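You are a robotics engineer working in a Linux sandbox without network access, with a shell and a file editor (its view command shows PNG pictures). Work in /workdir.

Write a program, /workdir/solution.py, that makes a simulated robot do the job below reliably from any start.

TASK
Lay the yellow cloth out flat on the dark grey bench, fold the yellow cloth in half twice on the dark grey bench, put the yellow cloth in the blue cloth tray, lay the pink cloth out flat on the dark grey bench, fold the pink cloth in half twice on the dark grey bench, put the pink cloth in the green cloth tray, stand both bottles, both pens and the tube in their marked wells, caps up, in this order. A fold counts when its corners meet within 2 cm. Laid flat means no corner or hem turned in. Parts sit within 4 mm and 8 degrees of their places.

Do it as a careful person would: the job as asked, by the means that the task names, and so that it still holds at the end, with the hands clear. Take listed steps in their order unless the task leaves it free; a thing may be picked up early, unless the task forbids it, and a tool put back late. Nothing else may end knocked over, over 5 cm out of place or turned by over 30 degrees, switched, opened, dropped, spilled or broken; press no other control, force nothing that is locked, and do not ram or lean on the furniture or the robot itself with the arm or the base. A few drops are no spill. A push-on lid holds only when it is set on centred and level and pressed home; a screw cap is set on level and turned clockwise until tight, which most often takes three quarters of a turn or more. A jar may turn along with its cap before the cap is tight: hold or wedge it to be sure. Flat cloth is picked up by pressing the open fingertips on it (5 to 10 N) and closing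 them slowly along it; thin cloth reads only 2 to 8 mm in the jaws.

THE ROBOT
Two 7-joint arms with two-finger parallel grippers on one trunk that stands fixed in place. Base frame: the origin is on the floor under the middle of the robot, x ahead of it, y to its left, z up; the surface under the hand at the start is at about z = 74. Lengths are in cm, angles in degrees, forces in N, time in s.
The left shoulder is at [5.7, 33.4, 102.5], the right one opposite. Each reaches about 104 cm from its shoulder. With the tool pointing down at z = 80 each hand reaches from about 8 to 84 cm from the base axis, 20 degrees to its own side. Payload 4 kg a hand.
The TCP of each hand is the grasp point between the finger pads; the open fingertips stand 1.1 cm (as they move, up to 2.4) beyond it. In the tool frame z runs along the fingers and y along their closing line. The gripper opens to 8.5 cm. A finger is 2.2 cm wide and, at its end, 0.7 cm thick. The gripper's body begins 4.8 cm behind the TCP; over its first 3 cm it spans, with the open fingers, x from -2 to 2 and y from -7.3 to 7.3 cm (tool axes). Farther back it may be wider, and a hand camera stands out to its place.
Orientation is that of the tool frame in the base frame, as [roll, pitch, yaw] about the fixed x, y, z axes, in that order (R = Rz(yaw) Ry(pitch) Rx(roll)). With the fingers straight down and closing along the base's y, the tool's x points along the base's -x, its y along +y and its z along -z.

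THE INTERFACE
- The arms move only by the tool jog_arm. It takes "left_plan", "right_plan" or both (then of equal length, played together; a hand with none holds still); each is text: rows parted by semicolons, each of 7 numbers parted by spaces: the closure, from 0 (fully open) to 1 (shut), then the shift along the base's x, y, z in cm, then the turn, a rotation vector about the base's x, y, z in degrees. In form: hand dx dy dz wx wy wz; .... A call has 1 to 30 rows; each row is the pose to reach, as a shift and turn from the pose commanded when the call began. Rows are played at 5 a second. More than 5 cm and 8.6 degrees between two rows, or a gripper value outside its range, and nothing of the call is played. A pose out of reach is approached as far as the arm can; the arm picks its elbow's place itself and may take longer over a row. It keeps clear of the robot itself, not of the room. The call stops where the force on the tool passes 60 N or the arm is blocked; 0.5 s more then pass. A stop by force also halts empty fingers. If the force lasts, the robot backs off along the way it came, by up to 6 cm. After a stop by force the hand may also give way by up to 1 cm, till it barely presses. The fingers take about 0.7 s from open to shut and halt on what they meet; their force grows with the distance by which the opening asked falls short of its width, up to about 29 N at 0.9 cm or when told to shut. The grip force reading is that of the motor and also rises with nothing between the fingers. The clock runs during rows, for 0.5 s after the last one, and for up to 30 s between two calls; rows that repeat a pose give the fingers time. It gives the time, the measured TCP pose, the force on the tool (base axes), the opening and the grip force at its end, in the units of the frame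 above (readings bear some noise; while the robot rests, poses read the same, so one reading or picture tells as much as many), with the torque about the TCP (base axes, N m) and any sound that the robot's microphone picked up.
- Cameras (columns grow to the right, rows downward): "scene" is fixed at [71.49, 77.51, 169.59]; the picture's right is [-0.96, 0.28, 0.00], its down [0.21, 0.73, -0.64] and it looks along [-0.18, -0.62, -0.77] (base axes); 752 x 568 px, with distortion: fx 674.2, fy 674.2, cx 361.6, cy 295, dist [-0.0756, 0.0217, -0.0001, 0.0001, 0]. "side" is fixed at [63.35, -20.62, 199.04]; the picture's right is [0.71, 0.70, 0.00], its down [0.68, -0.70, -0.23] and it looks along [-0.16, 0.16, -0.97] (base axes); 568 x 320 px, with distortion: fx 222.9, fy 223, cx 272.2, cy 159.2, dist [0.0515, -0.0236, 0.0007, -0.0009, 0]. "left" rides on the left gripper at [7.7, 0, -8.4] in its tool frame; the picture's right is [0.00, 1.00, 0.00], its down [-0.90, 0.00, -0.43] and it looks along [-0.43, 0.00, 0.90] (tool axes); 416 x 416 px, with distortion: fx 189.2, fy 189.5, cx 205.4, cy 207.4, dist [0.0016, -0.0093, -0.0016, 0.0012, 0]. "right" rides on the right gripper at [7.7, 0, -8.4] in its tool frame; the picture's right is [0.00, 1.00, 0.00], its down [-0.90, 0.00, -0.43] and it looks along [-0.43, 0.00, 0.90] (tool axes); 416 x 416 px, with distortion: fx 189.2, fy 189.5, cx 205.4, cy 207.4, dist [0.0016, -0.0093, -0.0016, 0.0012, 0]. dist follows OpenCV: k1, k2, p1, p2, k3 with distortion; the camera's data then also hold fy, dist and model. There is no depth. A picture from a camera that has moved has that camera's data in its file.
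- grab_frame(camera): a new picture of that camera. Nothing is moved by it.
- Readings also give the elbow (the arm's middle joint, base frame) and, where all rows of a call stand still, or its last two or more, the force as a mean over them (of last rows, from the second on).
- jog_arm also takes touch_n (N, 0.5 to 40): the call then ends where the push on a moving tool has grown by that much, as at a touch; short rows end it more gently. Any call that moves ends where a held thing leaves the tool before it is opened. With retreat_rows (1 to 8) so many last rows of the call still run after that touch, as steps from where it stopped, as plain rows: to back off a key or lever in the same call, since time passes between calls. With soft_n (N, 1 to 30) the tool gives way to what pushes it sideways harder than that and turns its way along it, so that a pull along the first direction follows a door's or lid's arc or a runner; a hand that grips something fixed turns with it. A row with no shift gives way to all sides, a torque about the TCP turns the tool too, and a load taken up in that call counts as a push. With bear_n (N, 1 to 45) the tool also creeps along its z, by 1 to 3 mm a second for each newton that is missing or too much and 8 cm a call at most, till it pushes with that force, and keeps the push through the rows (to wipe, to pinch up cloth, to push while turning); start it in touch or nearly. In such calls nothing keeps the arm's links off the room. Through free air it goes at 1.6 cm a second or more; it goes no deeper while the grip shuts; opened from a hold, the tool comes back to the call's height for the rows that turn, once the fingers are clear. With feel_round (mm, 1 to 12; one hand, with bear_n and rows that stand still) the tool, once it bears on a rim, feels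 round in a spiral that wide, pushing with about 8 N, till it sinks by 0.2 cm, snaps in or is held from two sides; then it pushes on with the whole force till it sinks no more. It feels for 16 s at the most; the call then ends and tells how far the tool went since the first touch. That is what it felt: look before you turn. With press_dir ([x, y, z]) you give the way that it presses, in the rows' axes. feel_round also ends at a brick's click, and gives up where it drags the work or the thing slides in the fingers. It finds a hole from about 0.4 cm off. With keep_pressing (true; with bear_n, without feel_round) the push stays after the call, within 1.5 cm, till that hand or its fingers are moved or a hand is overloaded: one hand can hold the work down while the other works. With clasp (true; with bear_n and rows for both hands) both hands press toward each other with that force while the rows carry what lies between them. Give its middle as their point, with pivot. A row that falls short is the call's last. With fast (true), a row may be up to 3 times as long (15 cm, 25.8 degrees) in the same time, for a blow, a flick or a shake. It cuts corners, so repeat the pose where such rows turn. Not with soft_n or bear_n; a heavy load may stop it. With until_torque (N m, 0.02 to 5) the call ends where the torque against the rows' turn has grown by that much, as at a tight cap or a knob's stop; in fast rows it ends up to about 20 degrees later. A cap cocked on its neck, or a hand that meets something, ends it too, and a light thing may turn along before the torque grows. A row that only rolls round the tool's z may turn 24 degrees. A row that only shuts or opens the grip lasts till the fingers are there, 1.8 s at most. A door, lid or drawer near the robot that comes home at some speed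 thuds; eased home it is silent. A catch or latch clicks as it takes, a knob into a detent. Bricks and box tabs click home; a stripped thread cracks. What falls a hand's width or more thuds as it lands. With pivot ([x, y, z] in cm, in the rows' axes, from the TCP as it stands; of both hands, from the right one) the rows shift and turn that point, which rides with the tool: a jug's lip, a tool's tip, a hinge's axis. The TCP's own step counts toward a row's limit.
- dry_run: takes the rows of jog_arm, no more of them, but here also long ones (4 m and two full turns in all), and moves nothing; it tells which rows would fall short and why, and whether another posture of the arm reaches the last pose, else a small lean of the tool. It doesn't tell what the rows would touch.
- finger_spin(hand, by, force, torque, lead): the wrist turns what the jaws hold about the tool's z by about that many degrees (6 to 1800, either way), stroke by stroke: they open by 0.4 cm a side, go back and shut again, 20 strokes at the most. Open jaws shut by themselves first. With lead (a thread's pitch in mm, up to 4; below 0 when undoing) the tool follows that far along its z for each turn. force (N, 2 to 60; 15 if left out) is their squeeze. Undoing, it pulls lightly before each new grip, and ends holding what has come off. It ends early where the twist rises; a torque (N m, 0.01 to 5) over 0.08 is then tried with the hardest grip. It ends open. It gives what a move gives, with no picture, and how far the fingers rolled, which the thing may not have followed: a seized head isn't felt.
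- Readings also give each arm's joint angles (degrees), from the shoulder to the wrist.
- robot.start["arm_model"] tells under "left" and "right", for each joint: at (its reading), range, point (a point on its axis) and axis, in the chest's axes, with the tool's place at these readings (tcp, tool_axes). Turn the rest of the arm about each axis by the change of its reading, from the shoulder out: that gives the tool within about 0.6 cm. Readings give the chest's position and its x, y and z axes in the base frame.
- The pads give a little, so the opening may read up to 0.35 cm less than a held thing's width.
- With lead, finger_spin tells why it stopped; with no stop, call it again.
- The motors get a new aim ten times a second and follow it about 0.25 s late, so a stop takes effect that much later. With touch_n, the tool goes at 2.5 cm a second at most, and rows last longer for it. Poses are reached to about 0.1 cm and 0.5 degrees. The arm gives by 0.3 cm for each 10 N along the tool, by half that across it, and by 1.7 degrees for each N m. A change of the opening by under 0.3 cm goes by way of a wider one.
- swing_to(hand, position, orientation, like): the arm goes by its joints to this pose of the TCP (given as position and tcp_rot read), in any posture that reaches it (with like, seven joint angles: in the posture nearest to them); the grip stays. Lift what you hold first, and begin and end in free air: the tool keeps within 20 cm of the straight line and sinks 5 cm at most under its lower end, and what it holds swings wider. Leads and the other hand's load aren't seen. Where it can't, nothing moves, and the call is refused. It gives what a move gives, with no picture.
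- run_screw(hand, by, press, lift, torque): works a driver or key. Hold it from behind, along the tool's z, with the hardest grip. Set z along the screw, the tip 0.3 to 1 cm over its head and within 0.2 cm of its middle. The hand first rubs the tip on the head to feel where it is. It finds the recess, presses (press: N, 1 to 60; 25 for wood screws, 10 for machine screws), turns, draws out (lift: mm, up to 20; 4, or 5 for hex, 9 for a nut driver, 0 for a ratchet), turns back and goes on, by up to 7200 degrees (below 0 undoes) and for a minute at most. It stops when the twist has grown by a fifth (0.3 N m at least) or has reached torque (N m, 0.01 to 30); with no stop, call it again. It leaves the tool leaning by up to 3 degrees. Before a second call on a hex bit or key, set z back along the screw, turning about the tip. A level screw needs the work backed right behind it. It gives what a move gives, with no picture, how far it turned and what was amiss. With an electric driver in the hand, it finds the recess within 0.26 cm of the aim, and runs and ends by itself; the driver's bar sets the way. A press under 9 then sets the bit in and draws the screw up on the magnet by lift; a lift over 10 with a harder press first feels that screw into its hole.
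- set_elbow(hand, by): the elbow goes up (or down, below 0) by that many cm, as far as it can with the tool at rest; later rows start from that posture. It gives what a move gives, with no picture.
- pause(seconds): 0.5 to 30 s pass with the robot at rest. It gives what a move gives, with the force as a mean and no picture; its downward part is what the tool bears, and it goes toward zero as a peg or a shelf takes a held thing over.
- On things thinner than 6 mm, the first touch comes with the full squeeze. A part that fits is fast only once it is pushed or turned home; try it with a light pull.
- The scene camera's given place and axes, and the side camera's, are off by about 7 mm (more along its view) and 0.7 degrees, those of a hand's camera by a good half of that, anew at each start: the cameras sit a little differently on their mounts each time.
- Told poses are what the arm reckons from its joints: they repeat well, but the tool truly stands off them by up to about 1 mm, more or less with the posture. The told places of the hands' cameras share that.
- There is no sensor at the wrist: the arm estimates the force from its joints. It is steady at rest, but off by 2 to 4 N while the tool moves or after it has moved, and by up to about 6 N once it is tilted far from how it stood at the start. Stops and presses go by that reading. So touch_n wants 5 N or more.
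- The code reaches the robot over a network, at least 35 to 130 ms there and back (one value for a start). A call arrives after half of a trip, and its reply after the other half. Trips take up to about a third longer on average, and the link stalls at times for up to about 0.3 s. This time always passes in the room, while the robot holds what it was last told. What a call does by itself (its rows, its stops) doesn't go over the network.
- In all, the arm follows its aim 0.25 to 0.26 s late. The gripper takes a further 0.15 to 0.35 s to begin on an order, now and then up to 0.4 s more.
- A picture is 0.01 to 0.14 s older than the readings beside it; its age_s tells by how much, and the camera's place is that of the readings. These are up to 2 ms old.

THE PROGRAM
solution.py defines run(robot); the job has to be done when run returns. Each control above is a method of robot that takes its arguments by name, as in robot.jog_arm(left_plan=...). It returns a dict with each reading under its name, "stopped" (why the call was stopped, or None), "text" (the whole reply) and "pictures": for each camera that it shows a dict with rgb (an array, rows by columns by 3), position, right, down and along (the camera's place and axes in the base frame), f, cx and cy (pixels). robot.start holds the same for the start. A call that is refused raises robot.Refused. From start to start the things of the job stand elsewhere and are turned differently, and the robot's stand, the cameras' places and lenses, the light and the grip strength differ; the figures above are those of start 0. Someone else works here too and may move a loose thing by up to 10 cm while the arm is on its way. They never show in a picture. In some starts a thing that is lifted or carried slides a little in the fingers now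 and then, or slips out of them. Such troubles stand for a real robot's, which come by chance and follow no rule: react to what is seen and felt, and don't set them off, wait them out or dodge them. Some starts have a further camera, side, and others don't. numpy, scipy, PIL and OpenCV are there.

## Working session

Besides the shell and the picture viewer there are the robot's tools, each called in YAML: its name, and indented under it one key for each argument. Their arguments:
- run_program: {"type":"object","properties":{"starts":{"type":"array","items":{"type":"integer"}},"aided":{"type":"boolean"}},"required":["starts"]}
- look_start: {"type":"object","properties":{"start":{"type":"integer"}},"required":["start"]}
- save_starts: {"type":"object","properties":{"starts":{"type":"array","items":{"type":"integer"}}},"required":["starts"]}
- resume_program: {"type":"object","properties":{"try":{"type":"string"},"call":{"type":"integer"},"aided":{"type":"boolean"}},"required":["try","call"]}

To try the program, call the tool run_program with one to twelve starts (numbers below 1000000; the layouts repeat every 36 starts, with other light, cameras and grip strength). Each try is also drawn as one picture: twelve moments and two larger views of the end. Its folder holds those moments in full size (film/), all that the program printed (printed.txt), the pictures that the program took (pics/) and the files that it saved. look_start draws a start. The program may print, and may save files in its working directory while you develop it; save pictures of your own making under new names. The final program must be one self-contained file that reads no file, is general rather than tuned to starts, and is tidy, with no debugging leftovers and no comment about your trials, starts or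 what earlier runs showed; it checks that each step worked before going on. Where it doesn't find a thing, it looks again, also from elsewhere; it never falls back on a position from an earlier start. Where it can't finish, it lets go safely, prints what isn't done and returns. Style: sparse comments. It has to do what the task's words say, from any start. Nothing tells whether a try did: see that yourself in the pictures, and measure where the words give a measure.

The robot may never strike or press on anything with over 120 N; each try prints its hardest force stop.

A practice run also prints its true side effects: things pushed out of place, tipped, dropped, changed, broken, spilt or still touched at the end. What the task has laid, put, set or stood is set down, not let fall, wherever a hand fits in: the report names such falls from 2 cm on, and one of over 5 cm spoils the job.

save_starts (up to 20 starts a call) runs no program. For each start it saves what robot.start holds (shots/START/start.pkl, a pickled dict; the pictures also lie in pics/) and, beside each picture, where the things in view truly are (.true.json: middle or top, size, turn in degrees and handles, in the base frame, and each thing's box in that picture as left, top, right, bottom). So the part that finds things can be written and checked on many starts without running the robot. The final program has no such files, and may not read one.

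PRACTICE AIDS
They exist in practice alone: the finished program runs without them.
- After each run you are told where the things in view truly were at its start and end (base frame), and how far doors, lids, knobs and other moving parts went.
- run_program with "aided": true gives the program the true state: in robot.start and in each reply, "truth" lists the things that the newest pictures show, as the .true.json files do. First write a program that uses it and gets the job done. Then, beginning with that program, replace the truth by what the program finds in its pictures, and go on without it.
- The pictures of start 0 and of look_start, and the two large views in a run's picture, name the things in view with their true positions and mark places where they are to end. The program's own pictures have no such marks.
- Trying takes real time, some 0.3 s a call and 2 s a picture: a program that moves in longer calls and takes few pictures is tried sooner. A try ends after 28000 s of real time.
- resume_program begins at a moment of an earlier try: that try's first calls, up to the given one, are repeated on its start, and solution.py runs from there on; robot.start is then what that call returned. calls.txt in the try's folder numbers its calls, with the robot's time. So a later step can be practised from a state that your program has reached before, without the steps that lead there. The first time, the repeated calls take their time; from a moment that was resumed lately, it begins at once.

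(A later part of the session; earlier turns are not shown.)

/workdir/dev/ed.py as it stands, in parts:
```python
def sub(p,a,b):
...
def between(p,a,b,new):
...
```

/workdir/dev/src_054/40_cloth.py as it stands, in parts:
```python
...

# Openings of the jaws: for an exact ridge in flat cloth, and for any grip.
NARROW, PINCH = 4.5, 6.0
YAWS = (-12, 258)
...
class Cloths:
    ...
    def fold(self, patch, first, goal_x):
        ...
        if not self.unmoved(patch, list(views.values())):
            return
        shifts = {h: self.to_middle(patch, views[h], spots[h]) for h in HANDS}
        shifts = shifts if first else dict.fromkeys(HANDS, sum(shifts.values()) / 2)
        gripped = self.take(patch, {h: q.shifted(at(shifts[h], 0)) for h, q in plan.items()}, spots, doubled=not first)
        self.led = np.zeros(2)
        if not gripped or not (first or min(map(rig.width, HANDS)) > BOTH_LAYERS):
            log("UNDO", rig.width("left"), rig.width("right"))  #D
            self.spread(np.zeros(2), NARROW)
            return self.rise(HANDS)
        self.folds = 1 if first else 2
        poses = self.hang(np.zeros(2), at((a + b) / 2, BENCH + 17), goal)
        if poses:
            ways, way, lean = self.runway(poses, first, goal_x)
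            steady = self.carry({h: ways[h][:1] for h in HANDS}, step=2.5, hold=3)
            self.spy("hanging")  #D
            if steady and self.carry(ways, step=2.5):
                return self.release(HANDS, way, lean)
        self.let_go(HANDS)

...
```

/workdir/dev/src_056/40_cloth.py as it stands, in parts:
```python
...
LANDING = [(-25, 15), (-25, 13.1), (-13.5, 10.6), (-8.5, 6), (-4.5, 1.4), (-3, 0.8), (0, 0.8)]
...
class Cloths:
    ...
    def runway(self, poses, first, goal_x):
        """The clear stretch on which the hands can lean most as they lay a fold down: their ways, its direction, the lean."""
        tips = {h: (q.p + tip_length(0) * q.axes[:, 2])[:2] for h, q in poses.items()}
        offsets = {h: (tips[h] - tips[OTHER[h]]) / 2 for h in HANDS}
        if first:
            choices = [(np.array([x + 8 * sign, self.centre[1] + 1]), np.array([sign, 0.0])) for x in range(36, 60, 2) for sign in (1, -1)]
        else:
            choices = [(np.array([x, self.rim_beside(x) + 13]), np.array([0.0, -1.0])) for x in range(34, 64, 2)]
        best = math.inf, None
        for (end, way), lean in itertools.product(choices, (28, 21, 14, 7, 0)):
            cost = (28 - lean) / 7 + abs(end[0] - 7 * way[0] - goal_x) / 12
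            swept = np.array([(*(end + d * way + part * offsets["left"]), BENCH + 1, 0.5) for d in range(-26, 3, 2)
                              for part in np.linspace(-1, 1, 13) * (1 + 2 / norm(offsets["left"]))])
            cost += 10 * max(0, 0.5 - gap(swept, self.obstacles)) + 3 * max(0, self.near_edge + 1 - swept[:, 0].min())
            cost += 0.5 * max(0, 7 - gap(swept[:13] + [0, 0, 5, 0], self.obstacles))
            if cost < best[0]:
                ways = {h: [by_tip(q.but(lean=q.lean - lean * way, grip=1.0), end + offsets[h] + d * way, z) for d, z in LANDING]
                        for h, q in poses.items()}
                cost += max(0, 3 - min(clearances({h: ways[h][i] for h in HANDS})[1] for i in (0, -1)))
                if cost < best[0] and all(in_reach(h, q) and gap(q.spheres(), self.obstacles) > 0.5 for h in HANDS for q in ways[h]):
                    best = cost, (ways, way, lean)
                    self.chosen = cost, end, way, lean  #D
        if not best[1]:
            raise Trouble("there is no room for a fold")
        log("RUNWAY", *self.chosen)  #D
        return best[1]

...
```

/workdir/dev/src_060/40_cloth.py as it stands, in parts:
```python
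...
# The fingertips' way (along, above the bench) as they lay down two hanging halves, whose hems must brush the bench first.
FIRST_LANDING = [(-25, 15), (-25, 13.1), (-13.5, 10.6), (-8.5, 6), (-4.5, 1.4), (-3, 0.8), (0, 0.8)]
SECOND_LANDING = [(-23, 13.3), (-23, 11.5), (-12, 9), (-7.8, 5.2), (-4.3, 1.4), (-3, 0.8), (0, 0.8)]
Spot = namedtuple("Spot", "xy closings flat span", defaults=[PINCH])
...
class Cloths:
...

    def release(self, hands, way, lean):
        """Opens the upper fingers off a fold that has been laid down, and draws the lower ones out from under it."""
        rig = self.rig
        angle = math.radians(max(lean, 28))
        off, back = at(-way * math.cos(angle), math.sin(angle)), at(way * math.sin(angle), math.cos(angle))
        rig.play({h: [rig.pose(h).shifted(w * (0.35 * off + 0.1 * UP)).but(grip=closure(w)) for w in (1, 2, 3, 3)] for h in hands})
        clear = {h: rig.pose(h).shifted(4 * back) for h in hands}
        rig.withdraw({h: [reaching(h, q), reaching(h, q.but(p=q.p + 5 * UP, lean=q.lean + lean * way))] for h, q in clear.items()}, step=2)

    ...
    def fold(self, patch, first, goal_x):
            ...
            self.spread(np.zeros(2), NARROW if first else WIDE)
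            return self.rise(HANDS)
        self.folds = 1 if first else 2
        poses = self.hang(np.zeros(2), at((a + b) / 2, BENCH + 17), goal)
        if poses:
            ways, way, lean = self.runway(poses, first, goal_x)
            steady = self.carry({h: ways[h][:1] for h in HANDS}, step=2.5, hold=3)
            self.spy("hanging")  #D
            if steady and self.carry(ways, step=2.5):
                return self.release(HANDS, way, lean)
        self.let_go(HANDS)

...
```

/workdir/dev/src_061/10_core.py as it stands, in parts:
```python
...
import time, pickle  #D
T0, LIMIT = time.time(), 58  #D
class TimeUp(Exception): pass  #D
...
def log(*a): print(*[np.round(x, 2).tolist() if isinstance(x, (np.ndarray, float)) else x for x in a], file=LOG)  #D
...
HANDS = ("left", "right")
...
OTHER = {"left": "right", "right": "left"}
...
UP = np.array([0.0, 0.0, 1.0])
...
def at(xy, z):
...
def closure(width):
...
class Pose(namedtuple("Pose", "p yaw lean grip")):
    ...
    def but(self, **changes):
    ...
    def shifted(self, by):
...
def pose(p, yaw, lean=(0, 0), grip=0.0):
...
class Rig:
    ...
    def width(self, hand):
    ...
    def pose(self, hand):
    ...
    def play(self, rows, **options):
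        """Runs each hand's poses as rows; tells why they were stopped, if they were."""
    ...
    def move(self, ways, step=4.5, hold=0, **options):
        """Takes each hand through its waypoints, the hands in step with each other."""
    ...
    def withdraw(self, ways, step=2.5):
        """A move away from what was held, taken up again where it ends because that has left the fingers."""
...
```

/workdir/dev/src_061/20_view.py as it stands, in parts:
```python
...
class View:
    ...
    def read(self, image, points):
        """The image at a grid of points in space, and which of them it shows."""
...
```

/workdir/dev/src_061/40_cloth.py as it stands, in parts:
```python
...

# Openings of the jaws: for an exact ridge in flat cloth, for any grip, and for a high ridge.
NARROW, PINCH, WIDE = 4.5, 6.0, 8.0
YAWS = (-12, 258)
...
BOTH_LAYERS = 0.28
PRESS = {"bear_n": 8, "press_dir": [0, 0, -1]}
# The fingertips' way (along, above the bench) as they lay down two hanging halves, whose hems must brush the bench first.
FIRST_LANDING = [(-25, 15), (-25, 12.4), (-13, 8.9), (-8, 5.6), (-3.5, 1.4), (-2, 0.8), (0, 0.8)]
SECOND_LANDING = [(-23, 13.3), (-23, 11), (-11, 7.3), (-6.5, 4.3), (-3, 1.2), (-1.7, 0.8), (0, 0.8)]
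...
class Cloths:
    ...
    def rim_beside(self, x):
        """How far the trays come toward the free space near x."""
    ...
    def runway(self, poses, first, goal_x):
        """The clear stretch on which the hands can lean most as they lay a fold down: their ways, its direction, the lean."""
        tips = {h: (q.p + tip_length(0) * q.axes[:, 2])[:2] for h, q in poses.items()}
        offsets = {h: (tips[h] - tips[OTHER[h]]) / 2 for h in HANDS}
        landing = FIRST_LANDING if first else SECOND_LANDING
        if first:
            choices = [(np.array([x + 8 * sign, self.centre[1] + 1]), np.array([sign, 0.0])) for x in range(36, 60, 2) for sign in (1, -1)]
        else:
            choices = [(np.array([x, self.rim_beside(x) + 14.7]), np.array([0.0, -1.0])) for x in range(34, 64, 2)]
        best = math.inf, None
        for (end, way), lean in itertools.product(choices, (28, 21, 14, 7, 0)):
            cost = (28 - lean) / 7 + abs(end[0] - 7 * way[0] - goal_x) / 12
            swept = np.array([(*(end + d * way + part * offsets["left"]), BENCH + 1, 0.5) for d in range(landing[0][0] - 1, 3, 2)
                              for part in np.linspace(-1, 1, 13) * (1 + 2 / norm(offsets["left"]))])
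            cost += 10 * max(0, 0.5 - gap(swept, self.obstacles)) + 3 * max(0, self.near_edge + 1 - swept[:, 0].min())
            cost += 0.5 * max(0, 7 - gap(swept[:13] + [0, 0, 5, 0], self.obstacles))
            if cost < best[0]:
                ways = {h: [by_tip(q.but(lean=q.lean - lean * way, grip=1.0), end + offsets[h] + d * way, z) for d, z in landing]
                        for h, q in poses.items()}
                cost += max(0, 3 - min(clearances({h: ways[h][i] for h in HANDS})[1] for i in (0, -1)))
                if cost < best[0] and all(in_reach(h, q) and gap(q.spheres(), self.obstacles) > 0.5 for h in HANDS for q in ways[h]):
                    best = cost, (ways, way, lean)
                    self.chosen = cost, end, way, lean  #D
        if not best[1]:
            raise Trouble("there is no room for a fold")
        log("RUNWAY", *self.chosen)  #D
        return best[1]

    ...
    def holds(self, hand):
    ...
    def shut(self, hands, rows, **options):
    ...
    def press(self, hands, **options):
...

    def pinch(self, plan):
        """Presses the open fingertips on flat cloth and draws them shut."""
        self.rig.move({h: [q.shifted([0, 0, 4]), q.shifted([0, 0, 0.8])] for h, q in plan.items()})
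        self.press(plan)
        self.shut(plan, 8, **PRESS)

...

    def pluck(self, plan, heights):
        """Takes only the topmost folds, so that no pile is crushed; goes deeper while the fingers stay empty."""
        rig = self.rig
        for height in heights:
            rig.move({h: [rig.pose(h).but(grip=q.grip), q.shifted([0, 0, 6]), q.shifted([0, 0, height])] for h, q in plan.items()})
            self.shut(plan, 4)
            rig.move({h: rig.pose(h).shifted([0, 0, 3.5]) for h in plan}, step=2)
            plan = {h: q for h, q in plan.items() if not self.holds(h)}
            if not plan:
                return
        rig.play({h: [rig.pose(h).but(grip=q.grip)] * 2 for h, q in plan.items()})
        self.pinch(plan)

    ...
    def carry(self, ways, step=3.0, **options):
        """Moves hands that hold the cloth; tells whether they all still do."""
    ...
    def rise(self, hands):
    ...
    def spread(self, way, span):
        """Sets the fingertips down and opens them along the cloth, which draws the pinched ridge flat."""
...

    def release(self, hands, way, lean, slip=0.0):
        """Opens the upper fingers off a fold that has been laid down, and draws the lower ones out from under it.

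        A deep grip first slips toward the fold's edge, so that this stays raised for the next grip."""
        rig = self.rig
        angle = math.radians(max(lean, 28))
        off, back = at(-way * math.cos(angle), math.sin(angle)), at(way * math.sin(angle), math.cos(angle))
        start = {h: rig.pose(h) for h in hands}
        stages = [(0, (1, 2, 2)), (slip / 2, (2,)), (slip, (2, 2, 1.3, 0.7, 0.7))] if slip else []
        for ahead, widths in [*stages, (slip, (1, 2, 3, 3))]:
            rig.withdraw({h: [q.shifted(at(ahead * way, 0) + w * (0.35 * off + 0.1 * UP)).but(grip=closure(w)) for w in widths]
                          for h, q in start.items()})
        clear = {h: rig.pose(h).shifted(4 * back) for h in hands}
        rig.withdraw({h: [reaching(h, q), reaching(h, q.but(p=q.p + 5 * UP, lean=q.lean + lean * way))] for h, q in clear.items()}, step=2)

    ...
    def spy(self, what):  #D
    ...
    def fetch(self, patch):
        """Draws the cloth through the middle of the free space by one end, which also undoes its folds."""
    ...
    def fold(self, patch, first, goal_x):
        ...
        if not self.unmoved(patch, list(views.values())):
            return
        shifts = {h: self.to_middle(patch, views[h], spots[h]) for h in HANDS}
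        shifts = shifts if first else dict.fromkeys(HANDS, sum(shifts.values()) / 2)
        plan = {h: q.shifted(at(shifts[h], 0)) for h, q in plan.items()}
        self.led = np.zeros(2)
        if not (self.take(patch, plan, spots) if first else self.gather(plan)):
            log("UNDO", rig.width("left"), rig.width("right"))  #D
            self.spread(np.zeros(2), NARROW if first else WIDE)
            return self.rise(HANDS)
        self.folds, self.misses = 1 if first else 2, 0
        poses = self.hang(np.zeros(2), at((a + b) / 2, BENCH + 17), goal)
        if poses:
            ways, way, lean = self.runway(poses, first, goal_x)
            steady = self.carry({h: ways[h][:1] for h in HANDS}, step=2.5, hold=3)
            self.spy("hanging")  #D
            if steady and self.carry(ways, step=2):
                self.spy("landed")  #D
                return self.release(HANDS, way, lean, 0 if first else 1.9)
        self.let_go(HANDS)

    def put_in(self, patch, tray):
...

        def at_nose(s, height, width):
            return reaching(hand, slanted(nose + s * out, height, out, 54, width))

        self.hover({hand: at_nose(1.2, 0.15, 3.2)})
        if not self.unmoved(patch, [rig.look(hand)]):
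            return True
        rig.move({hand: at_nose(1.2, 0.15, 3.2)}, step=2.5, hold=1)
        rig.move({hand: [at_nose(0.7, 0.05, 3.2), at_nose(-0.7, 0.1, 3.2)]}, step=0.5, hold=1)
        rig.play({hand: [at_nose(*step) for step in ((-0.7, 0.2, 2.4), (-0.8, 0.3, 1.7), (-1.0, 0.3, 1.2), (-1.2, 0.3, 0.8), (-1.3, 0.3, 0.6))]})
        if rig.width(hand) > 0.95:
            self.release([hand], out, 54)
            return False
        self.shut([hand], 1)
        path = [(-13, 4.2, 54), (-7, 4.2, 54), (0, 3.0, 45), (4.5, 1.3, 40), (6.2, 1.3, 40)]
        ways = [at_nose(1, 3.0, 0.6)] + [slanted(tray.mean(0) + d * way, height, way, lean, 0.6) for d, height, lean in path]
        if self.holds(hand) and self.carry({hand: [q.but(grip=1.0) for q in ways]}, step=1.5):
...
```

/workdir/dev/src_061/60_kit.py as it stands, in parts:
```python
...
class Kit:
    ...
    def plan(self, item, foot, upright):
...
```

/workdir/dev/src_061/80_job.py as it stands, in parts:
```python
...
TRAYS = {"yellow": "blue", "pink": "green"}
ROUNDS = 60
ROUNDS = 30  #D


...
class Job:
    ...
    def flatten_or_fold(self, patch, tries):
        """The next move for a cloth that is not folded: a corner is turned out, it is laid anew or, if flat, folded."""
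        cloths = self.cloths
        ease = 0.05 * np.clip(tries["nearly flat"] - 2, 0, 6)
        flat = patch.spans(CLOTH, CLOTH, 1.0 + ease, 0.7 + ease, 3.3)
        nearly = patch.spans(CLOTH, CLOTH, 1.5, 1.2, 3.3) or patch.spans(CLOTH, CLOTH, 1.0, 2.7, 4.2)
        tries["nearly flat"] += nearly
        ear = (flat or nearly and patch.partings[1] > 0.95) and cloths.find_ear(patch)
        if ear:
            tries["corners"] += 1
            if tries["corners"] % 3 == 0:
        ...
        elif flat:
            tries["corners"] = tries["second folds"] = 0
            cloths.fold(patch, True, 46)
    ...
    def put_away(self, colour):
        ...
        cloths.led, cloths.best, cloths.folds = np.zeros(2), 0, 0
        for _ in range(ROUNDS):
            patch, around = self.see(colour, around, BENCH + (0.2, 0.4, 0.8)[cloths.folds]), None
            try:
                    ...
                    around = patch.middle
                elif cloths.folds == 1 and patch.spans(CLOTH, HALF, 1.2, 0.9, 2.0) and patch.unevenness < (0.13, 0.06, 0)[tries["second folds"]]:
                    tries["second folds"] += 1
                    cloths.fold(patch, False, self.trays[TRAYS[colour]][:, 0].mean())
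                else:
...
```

```bash
cd /workdir && cat > /tmp/e.py <<'E'
exec(open('/workdir/dev/ed.py').read())
F='40_cloth.py'
sub(F,'''# Openings of the jaws: for an exact ridge in flat cloth, for any grip, and for a high ridge.
NARROW, PINCH, WIDE = 4.5, 6.0, 8.0''','''# Openings of the jaws: for an exact ridge in flat cloth, and for any grip.
NARROW, PINCH = 4.5, 6.0''')
between(F,'FIRST_LANDING = ','Spot = ','LANDING = [(-25, 15), (-25, 13.1), (-13.5, 10.6), (-8.5, 6), (-4.5, 1.4), (-3, 0.8), (0, 0.8)]\n')
sub(F,'        landing = FIRST_LANDING if first else SECOND_LANDING\n','')
sub(F,'self.rim_beside(x) + 14.7','self.rim_beside(x) + 13.3')
sub(F,'range(landing[0][0] - 1, 3, 2)','range(-26, 3, 2)')
sub(F,'for d, z in landing]','for d, z in LANDING]')
between(F,'    def pinch(self, plan):','    def pluck(','''    def touch_down(self, plan):
        self.rig.move({h: [q.shifted([0, 0, 4]), q.shifted([0, 0, 0.8])] for h, q in plan.items()})
        self.press(plan)

    def pinch(self, plan):
        """Presses the open fingertips on flat cloth and draws them shut."""
        self.touch_down(plan)
        self.shut(plan, 8, **PRESS)

    def gather(self, plan):
        """Pushes two layers up to a ridge and clamps it clear of the bench; tells whether both hands have both layers."""
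        rig = self.rig
        self.touch_down(plan)
        rig.play({h: [rig.pose(h).but(grip=closure(w)) for w in (*np.linspace(NARROW, 2.5, 7)[1:], 2.5)] for h in HANDS}, **PRESS)
        rig.play({h: [rig.pose(h).shifted(0.9 * UP)] * 2 for h in HANDS})
        self.shut(HANDS, 6)
        thin = [h for h in HANDS if rig.width(h) < BOTH_LAYERS]
        log("GATHER", rig.width("left"), rig.width("right"), thin)  #D
        if len(thin) == 1:
            # The other hand lifts the inner layer into these jaws.
            hand, other = thin[0], OTHER[thin[0]]
            rig.withdraw({hand: [rig.pose(hand).but(grip=closure(NARROW))] * 4})
            rig.move({other: rig.pose(other).shifted(2.5 * UP)}, step=1)
            self.shut([hand], 8)
            log("TENT", rig.width("left"), rig.width("right"))  #D
        return all(self.holds(h) and rig.width(h) >= BOTH_LAYERS for h in HANDS)

''')
between(F,'    def release(self, hands, way, lean, slip=0.0):','        clear = {h: rig.pose(h).shifted(4 * back)','''    def release(self, hands, way, lean):
        """Opens the upper fingers off a fold that has been laid down, and draws the lower ones out from under it."""
        rig = self.rig
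        angle = math.radians(max(lean, 28))
        off, back = at(-way * math.cos(angle), math.sin(angle)), at(way * math.sin(angle), math.cos(angle))
        rig.withdraw({h: [rig.pose(h).shifted(w * (0.35 * off + 0.1 * UP)).but(grip=closure(w)) for w in (1, 2, 3, 3)] for h in hands})
''')
sub(F,'''            self.spread(np.zeros(2), NARROW if first else WIDE)
            return self.rise(HANDS)
''','''            self.spread(np.zeros(2), NARROW)
            self.rise(HANDS)
            return None if first else self.fetch(patch)
''')
sub(F,'''self.carry(ways, step=2):
                self.spy("landed")  #D
                return self.release(HANDS, way, lean, 0 if first else 1.9)''','''self.carry(ways, step=2.5):
                return self.release(HANDS, way, lean)''')
sub(F,'rig.move({hand: [at_nose(0.7, 0.05, 3.2), at_nose(-0.7, 0.1, 3.2)]}, step=0.5, hold=1)','rig.move({hand: at_nose(-0.7, 0.13, 3.2)}, step=0.5, hold=1)')
J='80_job.py'
sub(J,'tries["corners"] = tries["second folds"] = 0','tries["corners"] = 0')
sub(J,''' and patch.unevenness < (0.13, 0.06, 0)[tries["second folds"]]:
                    tries["second folds"] += 1
''',''' and patch.unevenness < 0.13:
''')
sub(J,'''ROUNDS = 60
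ROUNDS = 30  #D
''','''# Seconds on the robot's clock after which a cloth is not begun anew.
PATIENCE = 2500
''')
sub(J,'        for _ in range(ROUNDS):\n','        while cloths.folds or self.rig.now["clock"] < PATIENCE:\n')
E
python3 /tmp/e.py && sed -n '/def put_away/,/def stand/p' src/80_job.py && cat dev/mock.py | head -80
```

```text
    def put_away(self, colour):
        """Flat, folded twice and in its tray; begins anew where a step leaves the cloth untidy."""
        cloths, around, tries = self.cloths, self.heaps[colour].middle, Counter()
        cloths.led, cloths.best, cloths.folds = np.zeros(2), 0, 0
        while cloths.folds or self.rig.now["clock"] < PATIENCE:
            patch, around = self.see(colour, around, BENCH + (0.2, 0.4, 0.8)[cloths.folds]), None
            try:
                if not cloths.folds:
                    self.flatten_or_fold(patch, tries)
                elif cloths.folds == 2 and patch.spans(HALF, HALF, 1.0, 0.6, 1.1) and patch.unevenness < 0.11:
                    if self.stow(patch):
                        return self.to_fold.remove(colour)
                    around = patch.middle
                elif cloths.folds == 1 and patch.spans(CLOTH, HALF, 1.2, 0.9, 2.0) and patch.unevenness < 0.13:
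                    cloths.fold(patch, False, self.trays[TRAYS[colour]][:, 0].mean())
                else:
                    tries["nearly flat"] = 0
                    cloths.fetch(patch)
            except (Trouble, self.rig.robot.Refused) as trouble:
                print(f"Trying again: {trouble}.")
                cloths.free_hands()
        raise Trouble(f"the {colour} cloth would not lie flat and fold neatly into its tray")

    def stand(self, kind):
"""Crude offline robot, only to catch exceptions and slow planning.  python3 dev/mock.py LAYOUT"""
import sys,json,pickle,os,time,numpy as np,cv2
from scipy.spatial.transform import Rotation as R
os.chdir('/workdir/v')
S={}
exec(compile(open('/workdir/solution.py').read(),'/workdir/solution.py','exec'),S)
COL={'white':(235,235,235),'blue':(40,90,200),'red':(200,45,35),'orange':(230,160,30),'black':(20,20,20),'green':(40,160,80),'yellow':(235,200,50),'pink':(235,140,155)}
class Refused(Exception): pass
class Mock:
    Refused=Refused
    def __init__(s,n):
        s.T=json.load(open(f'/workdir/shots/{n}/all.json')); st=pickle.load(open(f'/workdir/shots/{n}/start.pkl','rb'))
        s.cam=st['pictures']['left']; s.clock=0
        s.P={h:np.array(st[h+'_position'],float) for h in ('left','right')}
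        s.R={h:R.from_euler('xyz',st[h+'_tcp_rot'],degrees=True).as_matrix() for h in s.P}
        s.W={h:8.5 for h in s.P}; s.held={h:None for h in s.P}
        s.items={}
        for k in S['KIT']:
            t=s.T[k.name]; ax=np.array([0,0,1.]) if t['tilt']<45 else np.append(S['heading'](t['yaw']-90),0)
            s.items[k.name]=[k,np.array(t['centre'])-ax*k.cap.high/2,ax]
        s.cloth={c:np.array(s.T[c+' cloth']['corners'])[:,:2] for c in ('yellow','pink')}
        for c in s.cloth: s.cloth[c]=s.cloth[c].mean(0)+np.array([[-10,-6],[10,-5],[7,7],[-8,6]])
        s.stage={'yellow':0,'pink':0}
        rng=np.random.default_rng(0); s.dots=np.c_[rng.uniform(25,100,500),rng.uniform(-55,55,500),np.full(500,74.)]
        s.start=s.reply(); s.start['pictures']={h:s.pic(h) for h in s.P}
    def reply(s,**k):
        r={'stopped':None,'text':'','clock':s.clock,'pictures':{},'truth':[v for v in s.T.values()],**k}
        for h in s.P:
            r.update({h+'_position':s.P[h].tolist(),h+'_tcp_rot':R.from_matrix(s.R[h]).as_euler('xyz',degrees=True).tolist(),h+'_force':[0,0,0],h+'_moment':[0,0,0],h+'_gripper_width':s.W[h],h+'_grip_force':25 if s.held[h] else 0,h+'_joint angles':[0,20,-40,80,0,80]+[146-S['SIDE'][h]*S['pose_from'](h,s.P[h],s.R[h],0).yaw],h+'_elbow':[0,0,0]})
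        return r
    def pic(s,h):
        A=s.R[h]; p=dict(s.cam); p.update(position=s.P[h]+A@[7.7,0,-8.4],right=A@[0,1,0],down=A@[-.9026,0,-.4306],along=A@[-.4306,0,.9026],rgb=None)
        v=S['View'](p,h,np.zeros(6)); im=np.full((832,832,3),80,np.uint8)
        def poly(pts,c):
            pts=np.array(pts,float).reshape(-1,3)
            if ((pts-v.place)@v.axes[:,2]).min()<2: return
            uv=v.project(pts)*2+.5
            if np.abs(uv).max()<6000: cv2.fillConvexPoly(im,cv2.convexHull(np.round(uv*8).astype(np.int32)),c,cv2.LINE_8,3)
        ring=np.array([S['heading'](a) for a in range(0,360,15)])
        for d in s.dots: poly(d+np.c_[ring[::4]*.4,np.zeros(6)],(110,110,110))
        for c in ('blue','green'):
            t=s.T[c+' cloth tray']; poly([[t['centre'][0]+a,t['centre'][1]+b,76.5] for a in(-9.75,9.75) for b in(-9.75,9.75)],COL[c])
        for c,q in s.cloth.items(): poly(np.c_[q,np.full(len(q),74.2)],COL[c])
        t=s.T['kit block']; B=S['Block'](*t['centre'][:2],t['yaw'])
        poly([[*B.place([a,b]),77] for a in(-8.5,8.5) for b in(-5.5,5.5)],COL['white'])
        for k in S['KIT']:
            poly(np.c_[B.place(k.well)+ring*(k.body.radius+.12),np.full(24,77)],(90,90,90))
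            poly([[*B.place(np.add(k.well,[a,b-k.body.radius-.8])),77] for a in(-2,2) for b in(-.45,.45)],COL[k.body.colour])
        for k,f,ax in sorted(s.items.values(),key=lambda i:-np.linalg.norm(i[1]-v.place)):
            u=S['unit'](np.cross(ax,[1,.1,.1])); rr=ring@[u,np.cross(ax,u)]
            for part in (k.body,k.cap):
                poly([f+ax*z+rr*part.radius for z in(max(part.low,2.5*(ax[2]>.9 and f[2]>74.3)),part.high)],(95,95,95) if part.colour=='white' else COL[part.colour])
                if ax[2]>.5: poly(f+ax*part.high+rr*part.radius,COL[part.colour])
        p['rgb']=cv2.resize(im,(416,416),interpolation=cv2.INTER_AREA); return p
    def grab_frame(s,camera): s.clock+=.1; return s.reply(pictures={camera:s.pic(camera)} if camera in s.P else {})
    def swing_to(s,hand,position,orientation,like=None):
        s.P[hand]=np.array(position,float); s.R[hand]=R.from_euler('xyz',orientation,degrees=True).as_matrix(); print('swing',hand); return s.reply()
    def dry_run(s,**k): return s.reply()
    def pause(s,seconds): s.clock+=seconds; return s.reply()
    def jog_arm(s,**k):
        plans={h:np.array([r.split() for r in k[h+'_plan'].split(';')],float) for h in s.P if h+'_plan' in k}
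        assert len({len(p) for p in plans.values()})==1,'unequal'
        s.clock+=.2*len(next(iter(plans.values())))+.5
        for h,rows in plans.items():
            assert len(rows)<=30 and np.isfinite(rows).all() and rows[:,0].min()>=0 and rows[:,0].max()<=1
            p0,R0=s.P[h].copy(),s.R[h].copy()
            for r in rows:
                p,A=p0+r[1:4],R.from_rotvec(r[4:],degrees=True).as_matrix()@R0
                if 'bear_n' in k: p[2]=74+S['tip_length'](8.5*(1-r[0])) if not isinstance(s.held[h],tuple) else p[2]
                else: assert np.linalg.norm(p-s.P[h])<=(15 if k.get('fast') else 5.001),('step',np.linalg.norm(p-s.P[h]))
                assert np.degrees(R.from_matrix(A@s.R[h].T).magnitude())<=8.6,'turn'
                if np.linalg.norm(p-30.95*A[:,2]-S['SHOULDER'][h])>72.5: print('OUT OF REACH',h,p)
                s.P[h],s.R[h]=p,A; w=8.5*(1-r[0]); H=s.held[h]
                if isinstance(H,tuple):
                    it=s.items[H[0]]; it[1],it[2]=p+A@H[1],A@H[2]
                    if w>2*it[0].body.radius+.3:
                        s.held[h]=None; print('  released',H[0],it[1].round(2),it[2].round(2))
                    else: w=2*it[0].body.radius
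                elif H:
                    if w>1.5:
```

```bash
cd /workdir && python3 - <<'E'
exec(open('/workdir/dev/ed.py').read())
J='80_job.py'
sub(J,'while cloths.folds or self.rig.now["clock"] < PATIENCE:','while self.rig.now["clock"] < PATIENCE:')
sub(J,'# Seconds on the robot\'s clock after which a cloth is not begun anew.','# Seconds on the robot\'s clock after which a cloth is given up.')
sub('10_core.py','time.time(), 58','time.time(), 54')
E
python3 dev/build.py && sed -n 80,140p dev/mock.py && (timeout 500 python3 dev/mock.py 4 2>&1 | tail -30)
```

```text
                    if w>1.5:
                        s.held[h]=None
                        if not any(s.held.values()): s.next(H,p)
                    else: w=.3
                else:
                    for n,(kd,f,ax) in s.items.items():
                        d=p-f; t=d@ax
                        if 0<t<kd.cap.high and np.linalg.norm(d-t*ax)<3 and abs((d-t*ax)@A[:,1])<1 and w<2*kd.body.radius: s.held[h]=(n,A.T@(f-p),A.T@ax); w=2*kd.body.radius
                    for c,q in s.cloth.items():
                        if not s.held[h] and w<.3 and np.ptp(rows[:,0])>.03 and np.abs(rows[:,1:3]).max()<.3 and p[2]<79 and cv2.pointPolygonTest(q.astype(np.float32),tuple(p[:2]),True)>-1: s.held[h]=c; w=.3; s.hands=sum(map(bool,s.held.values()))
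                s.W[h]=w
        if len(plans)==2 or True:
            g=S['gap'](*(S['pose_from'](h,s.P[h],s.R[h],1-s.W[h]/8.5).spheres() for h in s.P))
            if g<0: print('HANDS TOUCH',round(g,2),s.P)
        return s.reply()
    def next(s,c,p):
        m=(s.P['left']+s.P['right'])[:2]/2; sq=lambda a,b,t=0:np.array([[-a,-b],[a,-b],[a,b],[-a,b]])/2@R.from_euler('z',t,degrees=True).as_matrix()[:2,:2]
        if s.hands==1:
            s.cloth[c]=s.cloth[c]-s.cloth[c].mean(0)+p[:2]+([0,7.5] if s.stage[c]>3 else [0,5])
        else:
            s.stage[c]+=1; n=s.stage[c]; z=np.array([48,m[1]+7*(n>4)])
            s.cloth[c]={1:z+[[-10,-11],[12,-11],[12,9],[0,12],[-5,5]],2:z+[[-10,-13.7],[12,-13.7],[12,13.7],[-3,13.7]],3:z+sq(27.5,27.5,3),4:z+sq(13.7,27.5,2)}.get(n,z+sq(13.7,13.7,2))
        print('  cloth',c,'stage',s.stage[c],s.cloth[c].mean(0).round(1))
m=Mock(int(sys.argv[1])); t=time.time()
S['run'](m); print('done clock %.0f real %.0f'%(m.clock,time.time()-t))
  cloth pink stage 0 [82.5 -5.1]
  cloth pink stage 0 [82.5 -5.1]
  cloth yellow stage 1 [49.8 -1.3]
  cloth yellow stage 2 [50.8 -2.1]
  cloth yellow stage 3 [48.  -2.1]
  cloth yellow stage 4 [48.  -1.1]
  cloth yellow stage 5 [48.   0.3]
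  cloth yellow stage 5 [ 64.2 -28.5]
  cloth pink stage 1 [49.8 -1.3]
  cloth pink stage 2 [50.8 -2.1]
  cloth pink stage 3 [48.  -2.1]
  cloth pink stage 4 [48.  -1.1]
  cloth pink stage 5 [48.   0.3]
  cloth pink stage 5 [ 41.8 -28.5]
  released alcohol bottle [68.84 40.37 74.2 ] [-0. -0.  1.]
  released cleaner bottle [67.85 34.86 74.15] [-0. -0.  1.]
  released flux pen [63.31 38.56 74.16] [-0. -0.  1.]
  released oil pen [62.35 32.96 74.16] [-0.   -0.01  1.  ]
  released swab tube [66.92 29.47 74.2 ] [-0. -0.  1.]
done clock 517 real 19
```

```bash
cd /workdir && cp -r src dev/src_062
```

```text
(no output)
```

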